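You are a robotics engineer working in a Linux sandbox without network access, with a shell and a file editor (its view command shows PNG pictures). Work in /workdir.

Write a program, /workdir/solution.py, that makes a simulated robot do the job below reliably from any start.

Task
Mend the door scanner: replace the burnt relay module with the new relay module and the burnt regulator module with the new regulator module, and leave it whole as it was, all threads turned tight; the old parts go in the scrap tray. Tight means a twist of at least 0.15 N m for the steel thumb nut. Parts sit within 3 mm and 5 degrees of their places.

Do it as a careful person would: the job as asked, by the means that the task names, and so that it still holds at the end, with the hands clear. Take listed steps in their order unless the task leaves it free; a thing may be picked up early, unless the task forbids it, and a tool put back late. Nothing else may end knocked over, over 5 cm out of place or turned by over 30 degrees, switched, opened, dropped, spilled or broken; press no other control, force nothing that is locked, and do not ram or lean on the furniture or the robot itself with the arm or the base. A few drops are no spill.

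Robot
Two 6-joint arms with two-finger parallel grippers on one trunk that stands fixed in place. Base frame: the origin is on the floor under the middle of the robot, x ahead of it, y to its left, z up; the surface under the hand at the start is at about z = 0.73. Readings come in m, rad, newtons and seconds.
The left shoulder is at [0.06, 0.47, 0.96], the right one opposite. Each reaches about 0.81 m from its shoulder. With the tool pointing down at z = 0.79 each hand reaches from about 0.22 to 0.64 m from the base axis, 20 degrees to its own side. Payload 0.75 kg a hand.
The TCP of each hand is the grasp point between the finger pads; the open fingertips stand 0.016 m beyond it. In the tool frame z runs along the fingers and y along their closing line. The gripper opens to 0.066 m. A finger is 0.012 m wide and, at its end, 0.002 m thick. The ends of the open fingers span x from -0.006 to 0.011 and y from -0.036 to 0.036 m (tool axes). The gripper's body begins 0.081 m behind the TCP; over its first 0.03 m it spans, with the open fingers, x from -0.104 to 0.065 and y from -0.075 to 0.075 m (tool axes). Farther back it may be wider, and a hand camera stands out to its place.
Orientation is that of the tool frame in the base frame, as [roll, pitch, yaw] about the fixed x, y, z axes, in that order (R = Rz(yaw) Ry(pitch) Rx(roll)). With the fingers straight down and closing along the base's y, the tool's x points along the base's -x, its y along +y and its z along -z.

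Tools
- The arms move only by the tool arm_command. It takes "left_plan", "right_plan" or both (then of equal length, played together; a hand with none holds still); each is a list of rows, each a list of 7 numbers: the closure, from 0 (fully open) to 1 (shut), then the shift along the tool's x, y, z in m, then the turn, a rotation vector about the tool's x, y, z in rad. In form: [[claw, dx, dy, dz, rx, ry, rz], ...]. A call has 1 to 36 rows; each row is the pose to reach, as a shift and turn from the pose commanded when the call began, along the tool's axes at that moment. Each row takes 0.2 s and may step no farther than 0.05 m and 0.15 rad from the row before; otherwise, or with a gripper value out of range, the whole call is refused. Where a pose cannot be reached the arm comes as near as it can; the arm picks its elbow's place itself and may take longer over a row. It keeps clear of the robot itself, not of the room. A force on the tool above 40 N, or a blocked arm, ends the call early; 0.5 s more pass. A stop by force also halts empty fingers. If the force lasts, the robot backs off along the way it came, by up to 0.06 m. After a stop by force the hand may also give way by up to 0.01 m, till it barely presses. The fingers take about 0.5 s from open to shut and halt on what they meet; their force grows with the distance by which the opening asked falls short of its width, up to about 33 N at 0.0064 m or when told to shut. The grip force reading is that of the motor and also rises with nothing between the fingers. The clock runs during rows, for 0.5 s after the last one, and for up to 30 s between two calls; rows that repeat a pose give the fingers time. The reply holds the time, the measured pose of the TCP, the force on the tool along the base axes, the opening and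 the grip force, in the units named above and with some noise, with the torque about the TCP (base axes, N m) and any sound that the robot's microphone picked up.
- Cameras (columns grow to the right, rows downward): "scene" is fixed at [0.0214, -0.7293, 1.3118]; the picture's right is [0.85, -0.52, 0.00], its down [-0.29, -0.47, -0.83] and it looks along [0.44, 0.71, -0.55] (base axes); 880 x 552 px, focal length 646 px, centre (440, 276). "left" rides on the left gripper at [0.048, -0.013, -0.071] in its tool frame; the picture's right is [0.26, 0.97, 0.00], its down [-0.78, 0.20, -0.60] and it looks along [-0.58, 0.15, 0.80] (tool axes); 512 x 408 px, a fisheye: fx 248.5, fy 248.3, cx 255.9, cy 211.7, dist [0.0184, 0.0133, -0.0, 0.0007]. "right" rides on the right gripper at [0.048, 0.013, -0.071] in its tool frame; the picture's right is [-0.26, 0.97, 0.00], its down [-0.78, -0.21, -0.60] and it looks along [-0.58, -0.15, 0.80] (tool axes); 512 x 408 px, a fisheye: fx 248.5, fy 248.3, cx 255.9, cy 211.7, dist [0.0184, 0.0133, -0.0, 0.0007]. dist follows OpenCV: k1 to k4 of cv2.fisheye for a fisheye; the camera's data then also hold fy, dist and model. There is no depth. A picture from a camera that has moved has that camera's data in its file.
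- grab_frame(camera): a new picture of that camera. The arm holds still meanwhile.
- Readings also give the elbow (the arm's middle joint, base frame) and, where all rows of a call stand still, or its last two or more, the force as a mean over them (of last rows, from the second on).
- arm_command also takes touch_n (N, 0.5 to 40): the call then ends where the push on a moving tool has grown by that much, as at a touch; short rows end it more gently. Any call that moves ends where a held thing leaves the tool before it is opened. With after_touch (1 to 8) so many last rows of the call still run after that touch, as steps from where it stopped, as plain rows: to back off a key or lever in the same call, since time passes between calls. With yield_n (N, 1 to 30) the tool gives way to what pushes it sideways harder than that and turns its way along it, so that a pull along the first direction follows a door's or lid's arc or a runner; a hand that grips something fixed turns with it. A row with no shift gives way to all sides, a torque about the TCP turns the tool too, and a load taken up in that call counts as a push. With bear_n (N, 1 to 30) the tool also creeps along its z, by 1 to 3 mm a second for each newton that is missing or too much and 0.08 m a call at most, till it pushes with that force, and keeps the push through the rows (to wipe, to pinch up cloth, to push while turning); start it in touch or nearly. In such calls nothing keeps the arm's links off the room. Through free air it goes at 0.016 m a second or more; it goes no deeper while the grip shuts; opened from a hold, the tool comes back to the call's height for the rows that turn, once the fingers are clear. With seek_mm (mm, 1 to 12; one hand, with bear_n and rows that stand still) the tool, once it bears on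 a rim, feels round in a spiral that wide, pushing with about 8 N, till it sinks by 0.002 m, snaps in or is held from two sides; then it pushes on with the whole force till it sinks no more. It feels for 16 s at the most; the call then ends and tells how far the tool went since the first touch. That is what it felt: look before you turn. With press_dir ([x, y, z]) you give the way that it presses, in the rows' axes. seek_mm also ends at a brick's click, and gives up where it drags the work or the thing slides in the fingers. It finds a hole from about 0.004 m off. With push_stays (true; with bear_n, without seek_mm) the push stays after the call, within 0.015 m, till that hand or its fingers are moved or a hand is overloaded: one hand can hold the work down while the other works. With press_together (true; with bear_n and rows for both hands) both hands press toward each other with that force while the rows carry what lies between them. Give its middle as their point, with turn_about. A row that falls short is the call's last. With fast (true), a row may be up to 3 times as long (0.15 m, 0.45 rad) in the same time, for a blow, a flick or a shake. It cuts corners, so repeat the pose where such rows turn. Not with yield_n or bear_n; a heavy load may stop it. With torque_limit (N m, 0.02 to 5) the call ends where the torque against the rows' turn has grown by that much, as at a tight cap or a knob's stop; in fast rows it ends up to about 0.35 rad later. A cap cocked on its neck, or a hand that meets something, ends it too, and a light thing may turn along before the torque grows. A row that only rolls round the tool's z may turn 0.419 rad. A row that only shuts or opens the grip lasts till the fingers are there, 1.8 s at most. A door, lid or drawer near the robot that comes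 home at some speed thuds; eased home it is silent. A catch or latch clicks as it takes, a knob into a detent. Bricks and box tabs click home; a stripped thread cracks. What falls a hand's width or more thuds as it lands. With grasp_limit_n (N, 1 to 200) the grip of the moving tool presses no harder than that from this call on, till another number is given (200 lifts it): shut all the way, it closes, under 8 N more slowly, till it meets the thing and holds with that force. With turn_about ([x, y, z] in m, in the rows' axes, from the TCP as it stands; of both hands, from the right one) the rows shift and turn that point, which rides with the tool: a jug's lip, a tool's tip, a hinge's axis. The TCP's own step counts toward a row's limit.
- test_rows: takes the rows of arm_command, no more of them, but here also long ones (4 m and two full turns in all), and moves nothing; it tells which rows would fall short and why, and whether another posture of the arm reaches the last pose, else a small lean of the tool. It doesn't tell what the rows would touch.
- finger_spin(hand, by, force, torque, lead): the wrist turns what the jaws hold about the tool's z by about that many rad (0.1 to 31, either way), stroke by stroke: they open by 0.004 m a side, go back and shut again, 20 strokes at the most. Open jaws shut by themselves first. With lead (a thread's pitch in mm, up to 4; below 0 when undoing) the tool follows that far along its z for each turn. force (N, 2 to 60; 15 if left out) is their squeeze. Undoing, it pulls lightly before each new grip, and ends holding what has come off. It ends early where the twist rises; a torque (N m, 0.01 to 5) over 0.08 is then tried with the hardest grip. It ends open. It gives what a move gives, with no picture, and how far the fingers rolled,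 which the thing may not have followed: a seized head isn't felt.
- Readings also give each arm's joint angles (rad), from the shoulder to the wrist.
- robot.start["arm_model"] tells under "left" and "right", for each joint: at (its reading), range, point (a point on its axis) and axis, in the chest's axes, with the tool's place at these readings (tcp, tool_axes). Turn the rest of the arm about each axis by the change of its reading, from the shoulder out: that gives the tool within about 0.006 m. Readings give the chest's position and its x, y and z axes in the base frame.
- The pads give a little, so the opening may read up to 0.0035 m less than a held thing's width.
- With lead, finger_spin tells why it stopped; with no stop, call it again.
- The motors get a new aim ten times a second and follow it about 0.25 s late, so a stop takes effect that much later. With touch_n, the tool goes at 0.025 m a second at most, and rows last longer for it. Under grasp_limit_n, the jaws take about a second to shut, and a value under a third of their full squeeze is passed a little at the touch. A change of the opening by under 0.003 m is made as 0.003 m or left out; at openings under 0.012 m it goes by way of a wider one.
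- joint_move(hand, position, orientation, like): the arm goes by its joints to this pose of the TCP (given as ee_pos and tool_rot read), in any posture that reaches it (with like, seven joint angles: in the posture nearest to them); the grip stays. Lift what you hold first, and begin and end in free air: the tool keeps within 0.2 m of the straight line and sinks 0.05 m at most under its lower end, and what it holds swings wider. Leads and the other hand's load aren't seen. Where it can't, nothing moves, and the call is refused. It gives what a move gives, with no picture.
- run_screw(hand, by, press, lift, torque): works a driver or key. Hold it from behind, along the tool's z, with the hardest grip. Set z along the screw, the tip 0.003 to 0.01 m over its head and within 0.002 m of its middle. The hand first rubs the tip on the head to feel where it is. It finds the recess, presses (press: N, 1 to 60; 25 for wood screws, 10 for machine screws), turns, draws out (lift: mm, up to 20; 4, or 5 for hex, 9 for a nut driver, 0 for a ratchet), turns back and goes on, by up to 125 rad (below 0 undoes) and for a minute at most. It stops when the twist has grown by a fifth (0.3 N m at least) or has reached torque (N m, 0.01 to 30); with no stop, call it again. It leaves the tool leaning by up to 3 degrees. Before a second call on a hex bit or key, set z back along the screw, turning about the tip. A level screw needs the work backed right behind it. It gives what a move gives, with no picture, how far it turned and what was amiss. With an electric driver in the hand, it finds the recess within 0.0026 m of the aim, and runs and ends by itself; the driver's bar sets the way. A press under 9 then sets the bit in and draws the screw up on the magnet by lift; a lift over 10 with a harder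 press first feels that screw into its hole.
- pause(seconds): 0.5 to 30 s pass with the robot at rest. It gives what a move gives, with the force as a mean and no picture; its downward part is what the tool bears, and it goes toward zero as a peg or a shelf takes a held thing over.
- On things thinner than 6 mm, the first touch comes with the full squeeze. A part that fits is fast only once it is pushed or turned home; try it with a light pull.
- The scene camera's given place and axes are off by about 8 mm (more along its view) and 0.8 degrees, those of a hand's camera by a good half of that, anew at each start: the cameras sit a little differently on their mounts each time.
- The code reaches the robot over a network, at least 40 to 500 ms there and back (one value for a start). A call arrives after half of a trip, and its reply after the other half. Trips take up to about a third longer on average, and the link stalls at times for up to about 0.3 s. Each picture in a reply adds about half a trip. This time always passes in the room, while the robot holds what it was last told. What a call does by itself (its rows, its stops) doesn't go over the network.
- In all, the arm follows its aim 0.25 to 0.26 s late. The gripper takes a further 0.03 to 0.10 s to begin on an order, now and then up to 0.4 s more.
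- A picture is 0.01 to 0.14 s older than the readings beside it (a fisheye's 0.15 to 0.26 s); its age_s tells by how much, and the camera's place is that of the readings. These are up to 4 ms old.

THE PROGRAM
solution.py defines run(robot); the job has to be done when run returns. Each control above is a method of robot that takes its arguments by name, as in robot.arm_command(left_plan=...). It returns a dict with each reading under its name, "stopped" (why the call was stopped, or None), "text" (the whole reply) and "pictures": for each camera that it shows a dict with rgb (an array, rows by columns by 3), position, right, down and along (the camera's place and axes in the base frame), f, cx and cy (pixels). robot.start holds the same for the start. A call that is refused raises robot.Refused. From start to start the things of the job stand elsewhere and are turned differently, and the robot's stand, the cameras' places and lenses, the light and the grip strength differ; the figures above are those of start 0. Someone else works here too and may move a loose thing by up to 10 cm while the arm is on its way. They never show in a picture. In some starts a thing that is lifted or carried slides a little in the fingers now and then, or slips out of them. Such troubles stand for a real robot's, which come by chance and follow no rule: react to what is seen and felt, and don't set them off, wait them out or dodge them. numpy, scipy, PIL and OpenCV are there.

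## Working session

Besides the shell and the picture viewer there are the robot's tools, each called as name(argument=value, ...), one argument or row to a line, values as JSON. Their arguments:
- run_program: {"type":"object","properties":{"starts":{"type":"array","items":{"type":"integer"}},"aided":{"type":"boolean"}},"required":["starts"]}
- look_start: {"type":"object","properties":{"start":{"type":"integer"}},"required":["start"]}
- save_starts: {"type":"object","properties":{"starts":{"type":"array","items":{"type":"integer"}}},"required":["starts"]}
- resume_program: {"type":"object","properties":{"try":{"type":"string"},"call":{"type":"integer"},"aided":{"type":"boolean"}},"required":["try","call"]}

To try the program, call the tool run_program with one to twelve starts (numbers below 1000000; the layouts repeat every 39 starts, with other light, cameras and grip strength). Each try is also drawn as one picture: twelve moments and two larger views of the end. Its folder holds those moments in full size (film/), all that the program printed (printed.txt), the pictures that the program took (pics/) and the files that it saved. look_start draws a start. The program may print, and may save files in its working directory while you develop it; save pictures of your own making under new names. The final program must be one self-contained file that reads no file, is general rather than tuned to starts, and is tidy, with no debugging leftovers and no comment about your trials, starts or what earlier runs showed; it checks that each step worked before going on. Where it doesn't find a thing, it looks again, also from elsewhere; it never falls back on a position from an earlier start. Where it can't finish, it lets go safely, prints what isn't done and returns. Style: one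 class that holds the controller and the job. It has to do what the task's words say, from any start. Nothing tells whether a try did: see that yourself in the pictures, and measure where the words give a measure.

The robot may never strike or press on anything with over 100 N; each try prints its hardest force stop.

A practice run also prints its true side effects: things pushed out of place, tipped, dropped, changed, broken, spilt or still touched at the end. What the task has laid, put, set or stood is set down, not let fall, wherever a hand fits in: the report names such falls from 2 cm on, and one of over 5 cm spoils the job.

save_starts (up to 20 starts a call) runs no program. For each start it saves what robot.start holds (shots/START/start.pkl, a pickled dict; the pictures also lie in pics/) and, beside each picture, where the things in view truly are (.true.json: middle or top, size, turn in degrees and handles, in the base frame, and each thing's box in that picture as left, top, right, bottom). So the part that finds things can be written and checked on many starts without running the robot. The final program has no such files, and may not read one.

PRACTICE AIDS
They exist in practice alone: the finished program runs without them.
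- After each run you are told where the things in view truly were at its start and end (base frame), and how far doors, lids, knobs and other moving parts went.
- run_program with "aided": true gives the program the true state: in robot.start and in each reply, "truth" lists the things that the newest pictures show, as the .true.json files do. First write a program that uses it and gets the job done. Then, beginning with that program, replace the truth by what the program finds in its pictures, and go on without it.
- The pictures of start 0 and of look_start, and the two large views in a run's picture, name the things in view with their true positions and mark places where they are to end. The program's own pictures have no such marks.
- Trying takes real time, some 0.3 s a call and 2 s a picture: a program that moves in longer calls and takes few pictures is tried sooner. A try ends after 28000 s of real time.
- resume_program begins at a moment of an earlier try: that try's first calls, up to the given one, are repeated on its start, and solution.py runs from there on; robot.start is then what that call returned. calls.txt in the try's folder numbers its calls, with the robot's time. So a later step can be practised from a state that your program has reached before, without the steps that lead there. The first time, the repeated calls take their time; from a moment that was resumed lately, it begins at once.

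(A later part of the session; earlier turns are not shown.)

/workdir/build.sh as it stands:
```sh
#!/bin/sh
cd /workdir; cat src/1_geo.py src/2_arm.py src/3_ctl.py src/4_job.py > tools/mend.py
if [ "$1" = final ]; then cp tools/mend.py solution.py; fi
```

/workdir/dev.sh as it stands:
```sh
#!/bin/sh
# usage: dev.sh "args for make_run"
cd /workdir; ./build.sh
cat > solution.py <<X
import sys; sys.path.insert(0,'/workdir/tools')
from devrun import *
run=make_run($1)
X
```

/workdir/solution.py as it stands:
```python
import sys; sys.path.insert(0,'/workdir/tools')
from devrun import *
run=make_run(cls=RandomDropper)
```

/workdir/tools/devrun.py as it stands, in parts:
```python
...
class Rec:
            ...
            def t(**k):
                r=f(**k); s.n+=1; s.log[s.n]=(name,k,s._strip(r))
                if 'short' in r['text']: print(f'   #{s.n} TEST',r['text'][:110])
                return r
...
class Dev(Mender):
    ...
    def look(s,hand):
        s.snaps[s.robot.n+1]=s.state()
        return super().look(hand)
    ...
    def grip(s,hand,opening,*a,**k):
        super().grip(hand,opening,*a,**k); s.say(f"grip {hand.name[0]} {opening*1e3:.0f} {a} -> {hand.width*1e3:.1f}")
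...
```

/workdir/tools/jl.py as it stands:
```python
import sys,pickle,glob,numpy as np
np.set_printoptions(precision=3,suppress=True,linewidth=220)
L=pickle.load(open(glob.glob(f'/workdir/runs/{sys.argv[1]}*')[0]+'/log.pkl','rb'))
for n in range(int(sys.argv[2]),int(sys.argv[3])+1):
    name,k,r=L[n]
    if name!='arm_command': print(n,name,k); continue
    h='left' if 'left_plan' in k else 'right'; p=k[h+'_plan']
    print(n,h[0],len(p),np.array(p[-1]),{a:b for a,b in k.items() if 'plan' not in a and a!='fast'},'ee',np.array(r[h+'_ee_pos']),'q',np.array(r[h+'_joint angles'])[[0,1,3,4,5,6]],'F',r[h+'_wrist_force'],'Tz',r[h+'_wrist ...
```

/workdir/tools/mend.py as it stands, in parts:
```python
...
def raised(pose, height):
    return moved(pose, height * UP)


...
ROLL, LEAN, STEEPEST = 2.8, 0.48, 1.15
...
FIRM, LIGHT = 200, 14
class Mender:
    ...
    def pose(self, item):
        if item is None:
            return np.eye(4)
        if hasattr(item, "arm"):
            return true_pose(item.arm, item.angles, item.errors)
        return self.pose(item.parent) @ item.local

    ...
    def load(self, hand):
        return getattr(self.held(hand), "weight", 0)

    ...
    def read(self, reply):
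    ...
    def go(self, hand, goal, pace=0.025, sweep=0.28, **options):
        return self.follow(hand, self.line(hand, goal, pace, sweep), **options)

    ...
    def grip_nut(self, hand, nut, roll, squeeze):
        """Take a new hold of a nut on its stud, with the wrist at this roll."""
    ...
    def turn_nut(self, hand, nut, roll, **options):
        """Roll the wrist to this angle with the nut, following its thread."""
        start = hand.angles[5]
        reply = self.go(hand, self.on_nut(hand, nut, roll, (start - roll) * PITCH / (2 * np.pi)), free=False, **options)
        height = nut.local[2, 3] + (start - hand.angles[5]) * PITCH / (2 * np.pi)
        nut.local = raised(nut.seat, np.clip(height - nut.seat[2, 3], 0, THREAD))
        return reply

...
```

```bash
cd /workdir && sed -n 187,225p runs/062_start127/trace.txt | cut -c1-170 | grep -v trial; ./py tools/jl.py 062_start127 303 335 | cut -c1-220 | grep -v "grab\|joint_move"; grep -l "nut has slipped" runs/*/trace.txt
```

```text
Trouble: the right nut has slipped out of the fingers
#306 free_hands 
#306   lose right nut 
#307   grip r 18 () -> 18.1
#313 look_over right [ 485. -231.  759.] 0.17 0 
#315 guesses right nut 12.2s 0.85(484.7,-229.2,-2.2|-0.0,t1) 0.81(484.6,-229.4,14.8|33.7,t177) 0.81(484.0,-230.1,2.2|29.3,t2) 0.46(650.6,-58.2,59.9|-0.0,t2)
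#315 inspect right nut (484.7,-229.2,-2.2|-0.0,t1)
#315   look_over right [ 485. -229.  746.] 0.051 -0.349 
#317   look_over right [ 485. -229.  746.] 0.051 2.051 
#319   guesses right nut 4.7s 0.72(484.5,-229.7,-0.1|0.0,t0) 0.66(483.8,-230.4,1.1|28.9,t2) 0.59(482.6,-234.7,4.4|-15.2,t18) 0.58(485.6,-229.0,10.8|45.4,t178)
#319   guesses right nut 4.8s 0.72(484.7,-229.6,0.7|-0.1,t1) 0.67(484.4,-229.9,14.7|143.9,t169) 0.66(484.8,-229.2,1.2|29.0,t2) 0.61(487.0,-235.9,-0.2|29.8,t25)
#319 inspected right nut True (484.3,-229.7,0.5|-0.1,t0) None err[ 0.4 -1.8  0.5] dyaw 130.9 tilt 0
#319 ===== STEP 6 take_off ['cover'] t=600
#322 put_aside cover 
#324   plan cover 42 goals 0.2s left w58 o66 grasp[ 0.  0. 39.] at(373.1,1.6,45.0|-90.9,t180) goal(494.4,109.8,0.0|0.0,t0) hand(494.4,109.8,39.0|0.0,t180)
#324   pick cover  
#327     see l scanner: ok 0.8 d[-0.6 -1.1  0.3][-0.   0.   0.1] (372.5,0.7,0.0|1.0,t0) err[ 0.5 -2.3  0.5] dyaw 0.0 tilt 0
#329     settle l 2 calls miss[-0.6  1.9  0.6][-1.1 -0.5 -0. ]
#330     see l scanner: ok 0.84 d[-0.1  0.1  0.5][-0.1  0.   0. ] (372.3,0.9,0.0|1.0,t0) err[ 0.3 -2.1  0.5] dyaw 0.0 tilt 0
#334     settle l 4 calls miss[ 0.6 -0.7  0.9][ 0.4  0.2 -0.1]
#337     settle l 3 calls miss[ 0.   0.5 -0.6][ 0.4  0.2 -0. ]
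#338     grip l 0 () -> 57.2
#338   set_down left cover (494.4,109.8,0.0|0.0,t0) 
#341     see l cover: ok 0.87 d[-0. -0. -2.][-0.   0.   0.1] (494.8,108.2,83.0|0.4,t0) err[ 0.8 -2.7  0. ] dyaw -0.6 tilt 0
#342     settle l 1 calls miss[0.2 1.  0. ][0.3 0.3 0.4]
#343     release left cover None (494.0,109.1,0.0|-0.4,t0) 
#345       grip l 75 () -> 65.9
#347     see l cover: ok 0.9 d[-0.4  0.7  0.1][-0.  0.  0.] (493.7,109.6,0.0|-0.4,t0) err[ 0.7 -2.4  0. ] dyaw -0.4 tilt 0
#347 ===== STEP 7 take_off ['coil board'] t=646
#351 put_aside coil board 
#353   plan coil board 72 goals 0.4s right w14 o34 grasp[ 0.  0. 11.] at(372.4,0.7,50.0|89.1,t180) goal(489.1,-105.2,0.0|0.0,t0) hand(489.1,-105.2,11.0|0.0,t180)
304 r 10 [ 1.     0.062 -0.19   0.015 -0.008  0.017  0.39 ] {} ee [ 0.486 -0.228  0.842] q [0.508 0.621 1.386 0.023 1.157 0.002] F [-2.9, -2.4, -0.5] Tz -0.02 w 0.0217 
306 r 8 [ 1.     0.003 -0.003  0.083  0.007  0.002  0.009] {} ee [ 0.488 -0.23   0.772] q [0.503 0.742 1.429 0.023 0.988 0.   ] F [2.1, 1.3, 2.4] Tz 0.03 w 0.0 stopped in row 6 (right hand):
307 r 2 [ 0.727  0.     0.    -0.     0.     0.     0.   ] {'grasp_limit_n': 200} ee [ 0.488 -0.23   0.771] q [0.503 0.742 1.429 0.023 0.988 0.   ] F [1.6, 0.3, 0.0] Tz -0.03 w 0.0181 
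308 r 5 [ 0.727 -0.004 -0.    -0.033  0.002 -0.026 -0.001] {} ee [ 0.488 -0.23   0.794] q [0.503 0.696 1.429 0.021 1.028 0.   ] F [1.4, 0.8, -4.4] Tz -0.03 w 0.0181 
310 r 3 [ 0.727  0.002  0.    -0.003  0.     0.003  0.   ] {} ee [ 0.49  -0.23   0.799] q [0.503 0.688 1.429 0.021 1.028 0.   ] F [5.0, 3.4, -2.7] Tz -0.02 w 0.0181 
311 r 11 [ 0.727  0.175  0.013 -0.124  0.012  0.018  0.504] {} ee [ 0.332 -0.302  0.928] q [ 0.546 -0.024  2.056  0.012  1.121  0.55 ] F [4.8, 3.0, -1.9] Tz -0.01 w 0.0181 
314 r 9 [ 0.    -0.158  0.073  0.006  0.003  0.026 -0.504] {} ee [ 0.486 -0.232  0.914] q [0.504 0.546 1.265 0.012 1.381 0.009] F [-5.9, -3.8, -0.4] Tz 0.0 w 0.0659 
316 r 7 [ 0.    -0.004  0.003  0.112  0.002 -0.016 -0.355] {} ee [ 0.487 -0.228  0.805] q [ 0.51   0.691  1.398  0.014  1.086 -0.339] F [1.2, 0.4, 1.8] Tz 0.02 w 0.0659 
318 r 11 [ 0.     0.003 -0.003 -0.012 -0.028 -0.024  2.404] {} ee [ 0.484 -0.234  0.803] q [0.501 0.674 1.438 0.017 1.056 2.046] F [5.2, 2.6, -2.3] Tz 0.01 w 0.0659 
321 r 11 [ 0.    -0.065 -0.157 -0.117  0.003 -0.001 -1.55 ] {} ee [ 0.333 -0.301  0.929] q [ 0.545 -0.017  2.046  0.016  1.127  0.55 ] F [2.8, 1.8, -1.6] Tz -0.04 w 0.0659 
323 test_rows {'left_plan': [[0.4075757575757577, 0.001833834171995633, 0.0013744795544892185, 0.0038187818269705097, -0.007095355364063986, 0.01029341256668108, -0.00038915004187703423], [0.4075757575757577, -0.01860125
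324 test_rows {'left_plan': [[0.4075757575757577, 0.001833834171995633, 0.0013744795544892185, 0.0038187818269705097, -0.007095355364063986, 0.01029341256668108, -0.00038915004187703423], [0.4075757575757577, -0.02636097
325 l 8 [ 0.    -0.012 -0.184  0.064 -0.012  0.045  0.959] {} ee [0.351 0.122 0.87 ] q [ 0.862  0.466  1.559  0.035  1.14  -0.051] F [-4.5, 3.3, -0.3] Tz 0.01 w 0.0659 
326 l 7 [ 0.    -0.1   -0.059  0.032  0.004  0.009  0.602] {} ee [0.369 0.005 0.837] q [ 0.972  0.904  0.878  0.033  1.398 -0.532] F [-5.8, 8.8, 0.8] Tz 0.03 w 0.0659 
328 l 2 [ 0.    -0.004  0.001  0.011 -0.001 -0.007 -0.004] {} ee [0.371 0.002 0.827] q [ 0.974  0.932  0.857  0.033  1.391 -0.532] F [-4.4, 7.8, 0.9] Tz -0.04 w 0.0659 
329 l 2 [ 0.    -0.005  0.002 -0.015 -0.014 -0.026  0.001] {} ee [ 0.372 -0.003  0.831] q [ 0.976  0.932  0.841  0.033  1.388 -0.531] F [-2.1, 3.1, -3.2] Tz -0.01 w 0.0659 
331 l 4 [ 0.     0.006  0.002  0.026 -0.007 -0.015 -0.007] {} ee [0.37  0.003 0.801] q [ 0.972  0.932  0.944  0.038  1.272 -0.534] F [6.3, -10.6, -2.1] Tz 0.03 w 0.0659 
332 l 2 [ 0.    -0.004 -0.002 -0.005 -0.003 -0.008  0.004] {} ee [0.37  0.001 0.806] q [ 0.974  0.923  0.948  0.038  1.269 -0.532] F [4.2, -6.2, -2.6] Tz 0.02 w 0.0659 
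333 l 2 [0.    0.002 0.002 0.006 0.    0.006 0.   ] {} ee [0.37  0.002 0.803] q [ 0.974  0.922  0.956  0.037  1.26  -0.532] F [0.4, 0.8, -2.4] Tz 0.02 w 0.0659 
334 l 2 [ 0.    -0.003  0.001 -0.009 -0.009 -0.016 -0.003] {} ee [0.371 0.001 0.806] q [ 0.974  0.918  0.955  0.037  1.26  -0.532] F [3.7, -5.2, -3.6] Tz 0.01 w 0.0659 
335 l 2 [ 0.     0.003 -0.001  0.017  0.011  0.019 -0.001] {} ee [ 0.372 -0.001  0.807] q [ 0.974  0.92   0.948  0.037  1.257 -0.534] F [-5.0, 7.8, 0.6] Tz 0.01 w 0.0659 
runs/035_start0/trace.txt
runs/035_start7/trace.txt
runs/037_start43/trace.txt
runs/038_start56/trace.txt
runs/046_start63/trace.txt
runs/046_start64/trace.txt
runs/062_start127/trace.txt
runs/063_start136/trace.txt
runs/063_start138/trace.txt
```

```bash
cd /workdir && cat > tools/nuttruth.py <<'E'
import sys,pickle,glob,numpy as np
L=pickle.load(open(glob.glob(f'/workdir/runs/{sys.argv[1]}*')[0]+'/log.pkl','rb'))
for n in range(int(sys.argv[2]),int(sys.argv[3])+1):
    name,k,r=L[n]
    if name=='grab_frame' and r.get('truth'):
        print(n,[(t['name'][:12],np.round(np.array(t['centre'])*1e3,1).tolist(),t['yaw'],t['tilt']) for t in r['truth'] if 'centre' in t and ('nut' in t['name'] or 'plate' in t['name'])])
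    if r.get('heard'): print(n,r['heard'])
E
./py tools/nuttruth.py 063_start138 268 385; echo; ./py tools/nuttruth.py 062_start127 270 335
```

```text
270 [('steel thumb ', [377.0, 171.0, 748.0], 157.0, 0), ('steel thumb ', [380.0, -66.0, 808.0], -89.0, 0), ('scanner back', [378.0, -1.0, 776.0], -89.0, 0)]
284 [('steel thumb ', [377.0, 171.0, 748.0], 157.0, 0), ('steel thumb ', [381.0, -67.0, 809.0], -128.0, 0), ('scanner back', [379.0, -1.0, 776.0], -88.0, 0)]
296 [('steel thumb ', [377.0, 171.0, 748.0], 157.0, 0), ('steel thumb ', [381.0, -67.0, 810.0], -169.0, 0), ('scanner back', [379.0, -1.0, 776.0], -88.0, 0)]
304 [('steel thumb ', [377.0, 171.0, 748.0], 157.0, 0), ('steel thumb ', [381.0, -67.0, 811.0], 150.0, 0), ('scanner back', [379.0, -1.0, 776.0], -88.0, 0)]
313 [('steel thumb ', [377.0, 171.0, 748.0], 157.0, 0), ('steel thumb ', [381.0, -67.0, 811.0], 106.0, 0), ('scanner back', [379.0, -1.0, 776.0], -88.0, 0)]
321 [('steel thumb ', [377.0, 171.0, 748.0], 157.0, 0), ('steel thumb ', [380.0, -67.0, 812.0], 68.0, 0), ('scanner back', [378.0, -1.0, 776.0], -89.0, 0)]
330 [('steel thumb ', [377.0, 171.0, 748.0], 157.0, 0), ('steel thumb ', [379.0, -68.0, 813.0], 31.0, 0), ('scanner back', [378.0, -2.0, 776.0], -89.0, 0)]
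339 [('steel thumb ', [377.0, 171.0, 748.0], 157.0, 0), ('steel thumb ', [379.0, -68.0, 814.0], -5.0, 0), ('scanner back', [378.0, -2.0, 776.0], -89.0, 0)]
349 [('steel thumb ', [377.0, 171.0, 748.0], 157.0, 0), ('steel thumb ', [379.0, -68.0, 814.0], 163.0, 0), ('scanner back', [378.0, -2.0, 776.0], -89.0, 0)]
351 [('steel thumb ', [377.0, 171.0, 748.0], 157.0, 0), ('steel thumb ', [379.0, -68.0, 814.0], 163.0, 0), ('scanner back', [378.0, -2.0, 776.0], -89.0, 0)]
353 [('steel thumb ', [377.0, 171.0, 748.0], 157.0, 0), ('steel thumb ', [379.0, -68.0, 814.0], 163.0, 0), ('scanner back', [378.0, -2.0, 776.0], -89.0, 0)]
355 [('steel thumb ', [377.0, 171.0, 748.0], 157.0, 0), ('steel thumb ', [379.0, -68.0, 814.0], 163.0, 0), ('scanner back', [378.0, -2.0, 776.0], -89.0, 0)]
357 [('steel thumb ', [377.0, 171.0, 748.0], 157.0, 0), ('steel thumb ', [379.0, -68.0, 814.0], 163.0, 0), ('scanner back', [378.0, -2.0, 776.0], -89.0, 0)]
360 [('steel thumb ', [377.0, 171.0, 748.0], 157.0, 0), ('steel thumb ', [379.0, -68.0, 814.0], 163.0, 0), ('scanner back', [378.0, -2.0, 776.0], -89.0, 0)]
371 [('steel thumb ', [377.0, 171.0, 748.0], 157.0, 0), ('steel thumb ', [377.0, -69.0, 814.0], -89.0, 1), ('scanner back', [312.0, -80.0, 775.0], 10.0, 1)]
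374 [('steel thumb ', [377.0, 171.0, 748.0], 157.0, 0), ('steel thumb ', [377.0, -69.0, 814.0], -89.0, 1), ('scanner back', [312.0, -80.0, 775.0], 10.0, 1)]
381 [('steel thumb ', [377.0, 171.0, 748.0], 157.0, 0), ('steel thumb ', [377.0, -69.0, 814.0], -89.0, 1), ('scanner back', [312.0, -80.0, 775.0], 10.0, 1)]
383 [('steel thumb ', [377.0, 171.0, 748.0], 157.0, 0), ('steel thumb ', [377.0, -69.0, 814.0], -89.0, 1), ('scanner back', [312.0, -80.0, 775.0], 10.0, 1)]
385 [('steel thumb ', [377.0, 171.0, 748.0], 157.0, 0), ('steel thumb ', [377.0, -69.0, 814.0], -89.0, 1), ('scanner back', [312.0, -80.0, 775.0], 10.0, 1)]

273 [('steel thumb ', [474.0, 261.0, 748.0], -173.0, 0), ('steel thumb ', [375.0, -63.0, 812.0], 65.0, 0), ('scanner back', [373.0, 3.0, 776.0], -88.0, 0)]
285 [('steel thumb ', [474.0, 261.0, 748.0], -173.0, 0), ('steel thumb ', [374.0, -63.0, 813.0], 27.0, 0), ('scanner back', [373.0, 3.0, 776.0], -88.0, 0)]
293 [('steel thumb ', [474.0, 261.0, 748.0], -173.0, 0), ('steel thumb ', [374.0, -63.0, 814.0], -12.0, 0), ('scanner back', [372.0, 3.0, 776.0], -89.0, 0)]
303 [('steel thumb ', [474.0, 261.0, 748.0], -173.0, 0), ('steel thumb ', [374.0, -63.0, 833.0], 149.0, 0), ('scanner back', [372.0, 3.0, 776.0], -89.0, 0)]
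305 [('steel thumb ', [474.0, 261.0, 748.0], -173.0, 0), ('steel thumb ', [483.0, -227.0, 830.0], 127.0, 0), ('scanner back', [372.0, 3.0, 776.0], -89.0, 0)]
313 [('steel thumb ', [474.0, 261.0, 748.0], -173.0, 0), ('steel thumb ', [484.0, -228.0, 748.0], 139.0, 0), ('scanner back', [372.0, 3.0, 776.0], -89.0, 0)]
315 [('steel thumb ', [474.0, 261.0, 748.0], -173.0, 0), ('steel thumb ', [484.0, -228.0, 748.0], 139.0, 0), ('scanner back', [372.0, 3.0, 776.0], -89.0, 0)]
317 [('steel thumb ', [474.0, 261.0, 748.0], -173.0, 0), ('steel thumb ', [484.0, -228.0, 748.0], 139.0, 0), ('scanner back', [372.0, 3.0, 776.0], -89.0, 0)]
319 [('steel thumb ', [474.0, 261.0, 748.0], -173.0, 0), ('steel thumb ', [484.0, -228.0, 748.0], 139.0, 0), ('scanner back', [372.0, 3.0, 776.0], -89.0, 0)]
320 [('steel thumb ', [474.0, 261.0, 748.0], -173.0, 0), ('steel thumb ', [484.0, -228.0, 748.0], 139.0, 0), ('scanner back', [372.0, 3.0, 776.0], -89.0, 0)]
322 [('steel thumb ', [474.0, 261.0, 748.0], -173.0, 0), ('steel thumb ', [484.0, -228.0, 748.0], 139.0, 0), ('scanner back', [372.0, 3.0, 776.0], -89.0, 0)]
327 [('steel thumb ', [474.0, 261.0, 748.0], -173.0, 0), ('steel thumb ', [484.0, -228.0, 748.0], 139.0, 0), ('scanner back', [372.0, 3.0, 776.0], -89.0, 0)]
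330 [('steel thumb ', [474.0, 261.0, 748.0], -173.0, 0), ('steel thumb ', [484.0, -228.0, 748.0], 139.0, 0), ('scanner back', [372.0, 3.0, 776.0], -89.0, 0)]
```

```bash
cd /workdir && grep -n "inspected .* nut True.* scanner" runs/*/trace.txt | cut -c1-200; echo; grep -n "still on its thread" runs/*/trace.txt runs/*/printed.txt | cut -c1-200; grep -n "nut has slipped" runs/*/printed.txt | cut -c1-160; sed -n '/^def make_run/,$p' tools/devrun.py >/dev/null; cat tools/twists.py
```

```text
runs/046_start64/trace.txt:141:#166 inspected left nut True (366.7,68.1,66.0|3.5,t0) scanner err[7.7 1.1 0. ] dyaw 105.5 tilt 0
runs/063_start138/trace.txt:242:#355 inspected right nut True (376.6,-65.9,66.0|-0.6,t0) scanner err[-2.4  2.1  0. ] dyaw 106.4 tilt 0

runs/035_start0/printed.txt:2:#197 Trouble: the left nut has slipped out of the fingers
runs/035_start7/printed.txt:5:#933 Trouble: the left nut has slipped out of the fingers
runs/037_start43/printed.txt:3:#818 Trouble: the right nut has slipped out of the fingers
runs/038_start56/printed.txt:4:#239 Trouble: the left nut has slipped out of the fingers
runs/046_start63/printed.txt:2:#639 Trouble: the left nut has slipped out of the fingers
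runs/046_start64/printed.txt:2:#154 Trouble: the left nut has slipped out of the fingers
runs/046_start64/printed.txt:4:#684 Trouble: the left nut has slipped out of the fingers
runs/050_start105/printed.txt:1:Trouble: the left nut has slipped out of the fingers
runs/050_start105/printed.txt:3:Trouble: the left nut has slipped out of the fingers
runs/062_start127/printed.txt:2:#306 Trouble: the right nut has slipped out of the fingers
runs/063_start136/printed.txt:7:#906 Trouble: the right nut has slipped out of the fingers
runs/063_start138/printed.txt:3:#343 Trouble: the right nut has slipped out of the fingers
import sys,pickle,glob,re,numpy as np
for pat in sys.argv[1:]:
  for d in sorted(glob.glob(f'/workdir/runs/{pat}*')):
    L=pickle.load(open(d+'/log.pkl','rb')); seq=[]; prev=None
    sees=[(int(m[1]),float(m[2])) for l in open(d+'/trace.txt') if (m:=re.match(r'#(\d+)\s+see \w scanner: ok.*\|(-?[\d.]+),t',l))]
    for n in sorted(L):
        name,k,r=L[n]
        h='left' if 'left_plan' in k else 'right'
        if name=='arm_command' and abs(k[h+'_plan'][-1][6]-0.025)<1e-6 and len(k)==1:
            if not seq: n0=n; q0=L[n-1][2][h+'_joint angles'][6]
            seq.append((r[h+'_wrist_torque'][2],r[h+'_joint angles'][6]-q0,r[h+'_width'],r[h+'_wrist_force'][2])); hh=h
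        elif seq:
            s=np.array(seq); a=[y for m,y in sees if m<n0][-1]; b=([y for m,y in sees if m>n]+[np.nan])[0]
            print(d[-11:],n0,hh[0],f"w{s[0,2]*1e3:.1f} dw{(s[-1,2]-s[0,2])*1e3:.1f} Fz{s[:,3].mean():.0f} turned {b-a:.1f} |",' '.join(f"{x*100:.0f}" for x in s[:,0])); seq=[]
```

```bash
cd /workdir && sed -n 112,200p runs/046_start64/trace.txt | cut -c1-170 | grep -v "trial\|guesses\|settle"; ./py tools/jl.py 046_start64 150 190 | cut -c1-200 | grep -v "grab\|joint_move"; ./py tools/nuttruth.py 046_start64 145 200
```

```text
#139 see l scanner: ok 0.91 d[-1.7  0.7  0. ][-0.  -0.   0.9] (372.4,1.2,0.0|2.5,t0) err[6.4 0.2 0.5] dyaw -1.5 tilt 0
#142 grip l 0 (14,) -> 21.6
#145 grip l 36 () -> 35.6
#148 see l scanner: ok 0.89 d[-2.   1.2 -0.4][0. 0. 1.] (370.7,2.2,0.0|3.4,t0) err[6.7 0.2 0.5] dyaw -1.6 tilt 0
#150 grip l 0 (200,) -> 21.2
#153 match scanner 0.57 (370.9,2.3,-0.7|3.7,t0) err[6.7 0.2 0.5] dyaw -1.6 tilt 0
#153 set_down left left nut (380.8,171.1,0.0|-40.8,t0) 
   #154 STOPPED stopped in row 1 (left hand): the held thing left the tool; the commanded pose is now the measured one
Trouble: the left nut has slipped out of the fingers
#154 free_hands 
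#154   lose left nut 
#155   grip l 18 () -> 18.0
#160 look_over left [369.  71. 838.] 0.17 0 
#162 inspect left nut (367.2,67.8,64.6|3.4,t0)
#162   look_over left [367.  68. 813.] 0.118 -0.829 
#164   look_over left [367.  68. 813.] 0.118 1.571 
#166 inspected left nut True (366.7,68.1,66.0|3.5,t0) scanner err[7.7 1.1 0. ] dyaw 105.5 tilt 0
#168 see l scanner: ok 0.89 d[ 0.8 -0.1  0. ][-0.  -0.1  0.2] (371.2,2.1,0.0|3.6,t0) err[7.2 0.1 0.5] dyaw -1.4 tilt 0
#171 see l scanner: ok 0.9 d[-0.3 -0.1 -0. ][-0. -0. -0.] (371.0,2.1,0.0|3.6,t0) err[7.  0.1 0.5] dyaw -1.4 tilt 0
#173 grip l 0 (200,) -> 21.6
   #175 STOPPED stopped in row 10 (left hand): the held thing left the tool; the commanded pose is now the measured one
Trouble: the left hand was stopped: stopped in row 10 (left hand): the held thing left the tool; the commanded pose is now the measured one
#175 free_hands 
#176   grip l 18 () -> 18.0
#184 see l scanner: NO 0.11 d[-1.1  0.   0.1][ 0.  -0.   1.1] (371.0,2.1,0.0|3.6,t0) err[ 10.  -11.9   0.5] dyaw -9.4 tilt 0
#184 see l scanner: ok 0.91 d[-3.  12.4  0.1][ 0.  -0.1  8.1] (367.8,14.4,0.0|11.6,t0) err[6.8 0.4 0.5] dyaw -1.4 tilt 0
#189 see l scanner: ok 0.9 d[ 0.3 -0.1  0. ][-0.  -0.1  0. ] (368.0,14.3,0.0|11.7,t0) err[7.  0.3 0.5] dyaw -1.3 tilt 0
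#191 grip l 0 (200,) -> 21.2
#195 grip l 36 () -> 36.0
#198 see l scanner: ok 0.9 d[ 0.4 -0.2 -0. ][ 0.  -0.1  0.1] (368.2,14.1,0.0|11.7,t0) err[7.2 0.1 0.5] dyaw -1.3 tilt 0
#199 grip l 0 (200,) -> 21.6
#202 match scanner 0.55 (368.6,14.4,0.2|11.8,t0) err[7.2 0.1 0.5] dyaw -1.3 tilt 0
#202 set_down left left nut (381.0,176.1,0.0|-40.2,t0) 
#204   see l left nut: ok 0.92 d[ 0.1 -0.1  0.4][ 0.1  0.1 -0. ] (380.6,175.9,83.8|-40.5,t0) err[ 8.6  0.9 -0.2] dyaw -93.5 tilt 1
#206   release left left nut None (380.5,176.1,0.0|-40.1,t0) 
#208     grip l 39 () -> 39.2
#210   see l left nut: ok 0.81 d[ 0.1  0.2 -0.1][ 0.  0. -0.] (380.6,176.2,0.0|-40.1,t0) err[8.6 0.2 0. ] dyaw -94.1 tilt 0
#210 ===== STEP 5 take_off_nut ['right nut'] t=429
#215 see r scanner: ok 0.77 d[0.4 0.3 0.1][ 0.  -0.1 -0.1] (368.3,14.2,0.0|11.7,t0) err[7.3 0.2 0.5] dyaw -1.3 tilt 0
#221 see r scanner: ok 0.76 d[-0.  -0.3  0.2][ 0. -0. -0.] (368.3,14.0,0.0|11.7,t0) err[ 7.3 -0.   0.5] dyaw -1.3 tilt 0
#222 grip r 0 (200,) -> 21.6
#226 grip r 36 () -> 36.4
#229 see r scanner: ok 0.8 d[-0.1  0.2  0.1][-0.  -0.1 -0.9] (368.1,14.2,0.0|10.8,t0) err[7.1 1.2 0.5] dyaw -1.2 tilt 0
#232 grip r 0 (14,) -> 22.0
#235 grip r 36 () -> 36.0
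#238 see r scanner: ok 0.8 d[-0.2 -0.6  0.3][ 0.  -0.   0.5] (368.0,13.6,0.0|11.3,t0) err[7.  0.6 0.5] dyaw -0.7 tilt 0
#241 grip r 0 (14,) -> 22.0
#244 grip r 36 () -> 36.0
#247 see r scanner: ok 0.81 d[ 0.2 -0.   0.1][ 0.  -0.1  0. ] (368.1,13.6,0.0|11.3,t0) err[7.1 0.6 0.5] dyaw -0.7 tilt 0
#248 grip r 0 (14,) -> 22.4
#251 grip r 36 () -> 36.4
#254 see r scanner: ok 0.8 d[-0.1 -0.2  0. ][ 0.  -0.  -0.1] (368.0,13.4,0.0|11.3,t0) err[7.  0.4 0.5] dyaw -0.7 tilt 0
#255 grip r 0 (14,) -> 22.0
#258 grip r 36 () -> 36.0
#261 see r scanner: ok 0.83 d[0.2 0.1 0.2][ 0.1 -0.  -0. ] (368.1,13.4,0.0|11.2,t0) err[7.1 0.4 0.5] dyaw -0.8 tilt 0
#262 grip r 0 (14,) -> 22.0
#265 grip r 36 () -> 35.6
#268 see r scanner: ok 0.8 d[-0.4 -0.4  0.2][ 0.  -0.  -0.1] (367.8,13.0,0.0|11.2,t0) err[ 6.8 -0.   0.5] dyaw -0.8 tilt 0
#269 grip r 0 (14,) -> 21.2
#272 grip r 36 () -> 36.4
#275 see r scanner: ok 0.8 d[-0.6 -0.   0.3][ 0.1 -0.  -0.4] (367.3,12.9,0.0|10.8,t0) err[7.3 0.9 0.5] dyaw -1.2 tilt 0
150 l 2 [ 1. -0.  0. -0.  0.  0.  0.] {'grasp_limit_n': 200} ee [0.358 0.08  0.83 ] q [ 0.883  0.66   1.367  0.091  1.166 -2.794] F [3.9, -3.9, -0.1] Tz 0.02 w 0.0212 
151 l 12 [ 1.     0.009 -0.     0.008  0.011  0.004 -2.809] {} ee [0.363 0.075 0.832] q [0.88  0.675 1.328 0.094 1.185 0.002] F [-1.8, 2.3, 1.2] Tz -0.04 w 0.0212 
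152 l 8 [ 1.    -0.001 -0.005 -0.035  0.006 -0.027  0.013] {} ee [0.363 0.075 0.852] q [0.88  0.651 1.302 0.096 1.237 0.003] F [0.6, -0.5, -3.7] Tz 0.06 w 0.0212 
154 l 7 [ 1.     0.071  0.079  0.005 -0.006 -0.011 -0.184] {} ee [0.365 0.079 0.854] q [0.871 0.639 1.316 0.099 1.234 0.   ] F [-1.2, 1.5, 0.2] Tz 0.0 w 0.0 stopped in row 1 (left hand): 
155 l 2 [ 0.727 -0.    -0.    -0.     0.     0.     0.   ] {'grasp_limit_n': 200} ee [0.365 0.079 0.854] q [0.871 0.639 1.316 0.098 1.237 0.   ] F [-2.7, 3.4, 0.2] Tz 0.02 w 0.018 
156 l 4 [ 0.727 -0.    -0.003 -0.033  0.006 -0.02   0.006] {} ee [0.364 0.079 0.876] q [0.871 0.609 1.29  0.099 1.293 0.002] F [2.9, -2.6, -2.3] Tz 0.02 w 0.018 
157 l 12 [ 0.727  0.202  0.111 -0.052  0.008 -0.024 -0.891] {} ee [0.319 0.301 0.932] q [ 0.515 -0.044  2.07   0.105  1.152  0.522] F [5.3, -2.5, -1.5] Tz 0.0 w 0.018 
161 l 12 [ 0.    -0.036 -0.224  0.017 -0.047  0.046  0.909] {} ee [0.365 0.082 0.918] q [0.873 0.585 1.189 0.08  1.449 0.003] F [-4.0, 7.0, -1.4] Tz 0.03 w 0.066 
163 l 6 [ 0.    -0.003  0.001  0.047  0.017 -0.015 -0.845] {} ee [0.364 0.078 0.875] q [0.874 0.618 1.279 0.094 1.297 0.831] F [1.1, -0.2, 1.8] Tz -0.05 w 0.066 
165 l 11 [ 0.     0.005 -0.003 -0.012 -0.016 -0.026  2.41 ] {} ee [0.358 0.077 0.874] q [ 0.888  0.611  1.299  0.087  1.288 -1.553] F [5.7, -7.3, -0.3] Tz -0.02 w 0.066 
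167 l 7 [ 0.394  0.006 -0.004  0.027  0.015 -0.012  1.221] {} ee [0.357 0.08  0.86 ] q [ 0.883  0.611  1.347  0.091  1.227 -2.794] F [1.7, -0.9, 0.6] Tz -0.04 w 0.04 
169 l 4 [ 0.394  0.002 -0.002  0.016  0.002 -0.001 -0.013] {} ee [0.359 0.08  0.844] q [ 0.883  0.639  1.354  0.091  1.196 -2.789] F [0.4, -1.9, 2.8] Tz -0.02 w 0.04 
170 l 3 [ 0.394  0.001 -0.     0.014  0.     0.001  0.007] {} ee [0.359 0.08  0.832] q [ 0.883  0.654  1.368  0.093  1.164 -2.8  ] F [-0.1, -0.4, 2.7] Tz -0.03 w 0.04 
172 l 2 [ 0.394  0.002  0.001 -0.001 -0.002  0.005 -0.007] {} ee [0.359 0.08  0.83 ] q [ 0.883  0.658  1.368  0.093  1.161 -2.793] F [-0.4, 0.9, 1.5] Tz -0.01 w 0.04 
173 l 2 [ 1. -0. -0. -0.  0.  0.  0.] {'grasp_limit_n': 200} ee [0.359 0.08  0.83 ] q [ 0.881  0.658  1.368  0.093  1.157 -2.793] F [0.6, -0.3, 4.6] Tz 0.0 w 0.0216 
174 l 16 [ 1.     0.001  0.003 -0.002  0.002  0.    -0.797] {} ee [0.358 0.077 0.83 ] q [ 0.888  0.663  1.358  0.087  1.168 -2.002] F [-3.9, 5.3, -0.3] Tz -0.11 w 0.0216 
175 l 10 [ 1.     0.007  0.002 -0.01  -0.017 -0.022 -2.661] {} ee [0.365 0.075 0.832] q [0.88  0.679 1.325 0.089 1.18  0.391] F [-0.3, 0.2, -0.6] Tz 0.0 w 0.0 stopped in row 10 (left hand):
176 l 2 [ 0.727 -0.     0.    -0.     0.     0.     0.   ] {'grasp_limit_n': 200} ee [0.365 0.075 0.832] q [0.88  0.679 1.323 0.089 1.183 0.394] F [-2.3, 2.5, -0.8] Tz 0.04 w 0.018 
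177 l 5 [ 0.727 -0.003 -0.005 -0.04   0.017 -0.035  0.005] {} ee [0.367 0.072 0.859] q [0.88  0.641 1.295 0.091 1.234 0.396] F [2.4, -2.9, -3.3] Tz 0.02 w 0.018 
178 l 13 [ 0.727  0.147  0.184 -0.075  0.01  -0.007 -0.501] {} ee [0.323 0.301 0.935] q [ 0.513 -0.052  2.066  0.098  1.143  0.513] F [4.2, -3.4, -1.6] Tz 0.04 w 0.018 
182 l 8 [ 0.394 -0.017 -0.136  0.057  0.016  0.072  2.26 ] {} ee [0.339 0.166 0.881] q [ 0.789  0.353  1.709  0.091  1.143 -1.466] F [-3.3, 3.9, -0.1] Tz -0.03 w 0.04 
183 l 7 [ 0.394 -0.054  0.064  0.03   0.022 -0.006  1.42 ] {} ee [0.356 0.084 0.851] q [ 0.883  0.632  1.342  0.086  1.243 -2.78 ] F [-4.4, 5.6, -0.6] Tz 0.01 w 0.04 
185 l 3 [ 0.394 -0.012 -0.002  0.003 -0.018  0.036  0.008] {} ee [0.346 0.092 0.838] q [ 0.887  0.6    1.443  0.093  1.157 -2.794] F [6.3, -6.2, -1.9] Tz -0.03 w 0.04 
186 l 2 [ 0.394  0.002  0.002 -0.006 -0.004  0.003 -0.001] {} ee [0.346 0.092 0.841] q [ 0.887  0.595  1.442  0.093  1.166 -2.798] F [0.5, 0.0, -3.2] Tz -0.01 w 0.04 
187 l 2 [ 0.394  0.001  0.001 -0.002 -0.003  0.005  0.   ] {} ee [0.345 0.09  0.843] q [ 0.89   0.593  1.44   0.093  1.166 -2.794] F [1.1, -0.5, -3.6] Tz -0.02 w 0.04 
188 l 3 [ 0.394 -0.003 -0.006  0.027  0.012 -0.016 -0.011] {} ee [0.347 0.09  0.833] q [ 0.888  0.599  1.464  0.094  1.115 -2.796] F [0.3, -0.5, 1.5] Tz -0.03 w 0.04 
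190 l 2 [ 0.394  0.001  0.001  0.001 -0.     0.003  0.001] {} ee [0.346 0.091 0.831] q [ 0.888  0.604  1.466  0.094  1.115 -2.794] F [-2.3, 2.0, 1.6] Tz -0.01 w 0.04 
148 [('steel thumb ', [359.0, 67.0, 814.0], 1.0, 0), ('steel thumb ', [370.0, -64.0, 808.0], -85.0, 0), ('scanner back', [364.0, 2.0, 776.0], -85.0, 0)]
153 [('steel thumb ', [359.0, 67.0, 836.0], 163.0, 0), ('steel thumb ', [370.0, -64.0, 808.0], -85.0, 0), ('scanner back', [364.0, 2.0, 776.0], -85.0, 0)]
160 [('steel thumb ', [359.0, 67.0, 814.0], 168.0, 0), ('steel thumb ', [370.0, -64.0, 808.0], -85.0, 0), ('scanner back', [364.0, 2.0, 776.0], -85.0, 0)]
162 [('steel thumb ', [359.0, 67.0, 814.0], 168.0, 0), ('steel thumb ', [370.0, -64.0, 808.0], -85.0, 0), ('scanner back', [364.0, 2.0, 776.0], -85.0, 0)]
164 [('steel thumb ', [359.0, 67.0, 814.0], 168.0, 0), ('steel thumb ', [370.0, -64.0, 808.0], -85.0, 0), ('scanner back', [364.0, 2.0, 776.0], -85.0, 0)]
166 [('steel thumb ', [359.0, 67.0, 814.0], 168.0, 0), ('steel thumb ', [370.0, -64.0, 808.0], -85.0, 0), ('scanner back', [364.0, 2.0, 776.0], -85.0, 0)]
168 [('steel thumb ', [359.0, 67.0, 814.0], 168.0, 0), ('steel thumb ', [370.0, -64.0, 808.0], -85.0, 0), ('scanner back', [364.0, 2.0, 776.0], -85.0, 0)]
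171 [('steel thumb ', [359.0, 67.0, 814.0], 168.0, 0), ('steel thumb ', [370.0, -64.0, 808.0], -85.0, 0), ('scanner back', [364.0, 2.0, 776.0], -85.0, 0)]
181 [('steel thumb ', [347.0, 78.0, 814.0], 179.0, 0), ('steel thumb ', [376.0, -50.0, 808.0], -77.0, 0), ('scanner back', [361.0, 14.0, 776.0], -77.0, 0)]
184 [('steel thumb ', [347.0, 78.0, 814.0], 179.0, 0), ('steel thumb ', [376.0, -50.0, 808.0], -77.0, 0), ('scanner back', [361.0, 14.0, 776.0], -77.0, 0)]
189 [('steel thumb ', [347.0, 78.0, 814.0], 179.0, 0), ('steel thumb ', [376.0, -50.0, 808.0], -77.0, 0), ('scanner back', [361.0, 14.0, 776.0], -77.0, 0)]
198 [('steel thumb ', [346.0, 78.0, 814.0], 141.0, 0), ('steel thumb ', [376.0, -50.0, 808.0], -77.0, 0), ('scanner back', [361.0, 14.0, 776.0], -77.0, 0)]
```

```bash
cd /workdir && cat >> tools/devrun.py <<'E'
class NutTest(Dev):
    MODE='lift'
    def nt(s,hand):
        s.look(hand)
        s.troubles.append(str([(t['name'][:12],np.round(np.array(t['centre'])*1e3,1).tolist(),t['yaw'],t['tilt']) for t in s.robot.truth if 'centre' in t and ('nut' in t['name'] or 'plate' in t['name']) and t['centre'][1]<0.05])+f' Tz {hand.torque[2]} w {hand.width} q {hand.angles[5]:.2f}')
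    def mend(s):
        hand=s.hands[1]; nut=s.things['right nut']; s.read(s.robot.start)
        s.grip(hand,0); s.nt(hand)
        if s.MODE=='lift':
            g=s.pose(hand)
            for h in (0.003,0.006,0.01,0.02):
                s.go(hand,raised(g,h),pace=0.004,free=False); s.nt(hand)
        else:
            s.grip_nut(hand,nut,0,FIRM); s.nt(hand)
            s.turn_nut(hand,nut,s.MODE,sweep=0.12,torque_limit=0.12); s.nt(hand)
            for r in (0,-0.5,-1,-ROLL):
                rep=s.turn_nut(hand,nut,r,sweep=0.12,torque_limit=0.12); s.nt(hand)
                if rep['stopped']: s.troubles.append(rep['stopped']); break
            g=s.pose(hand)
            for h in (0.003,0.006,0.01,0.02):
                s.go(hand,raised(g,h),pace=0.004,free=False); s.nt(hand)
class NutTest2(NutTest): MODE=2.8
class NutTest3(NutTest): MODE=1.0
E
./dev.sh "resume='063_start138', step=5, stop=6, snap=360, cls=NutTest"; sed -n 358,363p runs/063_start138/calls.txt
```

```text
358 682.6 s arm_command
359 683.8 s arm_command
360 683.8 s grab_frame
361 685.7 s arm_command
362 689.5 s arm_command
363 692.1 s arm_command
```

resume_program(
  try="063_start138",
  call=359,
  aided=true,
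)

```text
start 138: the program ran to its end; ended at 691 s after 10 calls; force stops 0; side effects: door nut1 is still touched; picture: runs/064_start138/film.png
truly, at the start (base frame, m): scanner cover middle [0.418, -0.015, 0.774], turned -90.0 degrees; new relay module middle [0.35, 0.069, 0.753], turned -92.0 degrees; new regulator module middle [0.343, 0.327, 0.753], turned 137.0 degrees; steel thumb nut middle [0.418, 0.051, 0.808], turned -90.0 degrees; steel thumb nut middle [0.418, -0.081, 0.808], turned -90.0 degrees; door scrap top [0.329, -0.315, 0.745], turned -90.0 degrees; scanner back plate middle [0.418, -0.015, 0.776], turned -90.0 degrees; grey project board middle [0.406, -0.015, 0.735], turned -90.0 degrees; scrap tray middle [0.329, -0.315, 0.755], turned -90.0 degrees; leaflet middle [0.682, -0.022, 0.863], turned -90.0 degrees
truly, at the end (base frame, m): coil board middle [0.378, -0.003, 0.787], turned -89.0 degrees; scanner cover middle [0.378, -0.002, 0.774], turned -89.0 degrees; new relay module middle [0.269, -0.002, 0.753], turned -88.0 degrees; new regulator module middle [0.343, 0.327, 0.753], turned 137.0 degrees; steel thumb nut middle [0.377, 0.171, 0.748], turned 157.0 degrees; steel thumb nut middle [0.379, -0.068, 0.832], turned 163.0 degrees; door scrap top [0.329, -0.315, 0.745], turned -90.0 degrees; scanner back plate middle [0.378, -0.002, 0.776], turned -89.0 degrees; grey project board middle [0.406, -0.015, 0.735], turned -90.0 degrees; scrap tray middle [0.329, -0.315, 0.755], turned -90.0 degrees; leaflet middle [0.682, -0.022, 0.863], turned -90.0 degrees
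SUMMARY
[('steel thumb ', [379.0, -68.0, 814.0], 163.0, 0), ('scanner back', [378.0, -2.0, 776.0], -89.0, 0)] Tz 0.0 w 0.0219 q 2.79
[('steel thumb ', [378.0, -68.0, 814.0], 163.0, 0), ('scanner back', [378.0, -2.0, 776.0], -89.0, 0)] Tz -0.01 w 0.0219 q 2.80
[('steel thumb ', [378.0, -68.0, 817.0], 163.0, 0), ('scanner back', [378.0, -2.0, 776.0], -89.0, 0)] Tz 0.01 w 0.0219 q 2.80
[('steel thumb ', [378.0, -68.0, 821.0], 163.0, 0), ('scanner back', [378.0, -2.0, 776.0], -89.0, 0)] Tz 0.02 w 0.0219 q 2.79
[('steel thumb ', [379.0, -68.0, 832.0], 163.0, 0), ('scanner back', [378.0, -2.0, 776.0], -89.0, 0)] Tz 0.0 w 0.0219 q 2.79
END calls 369 time 691.0 cpu 0.285067831
```

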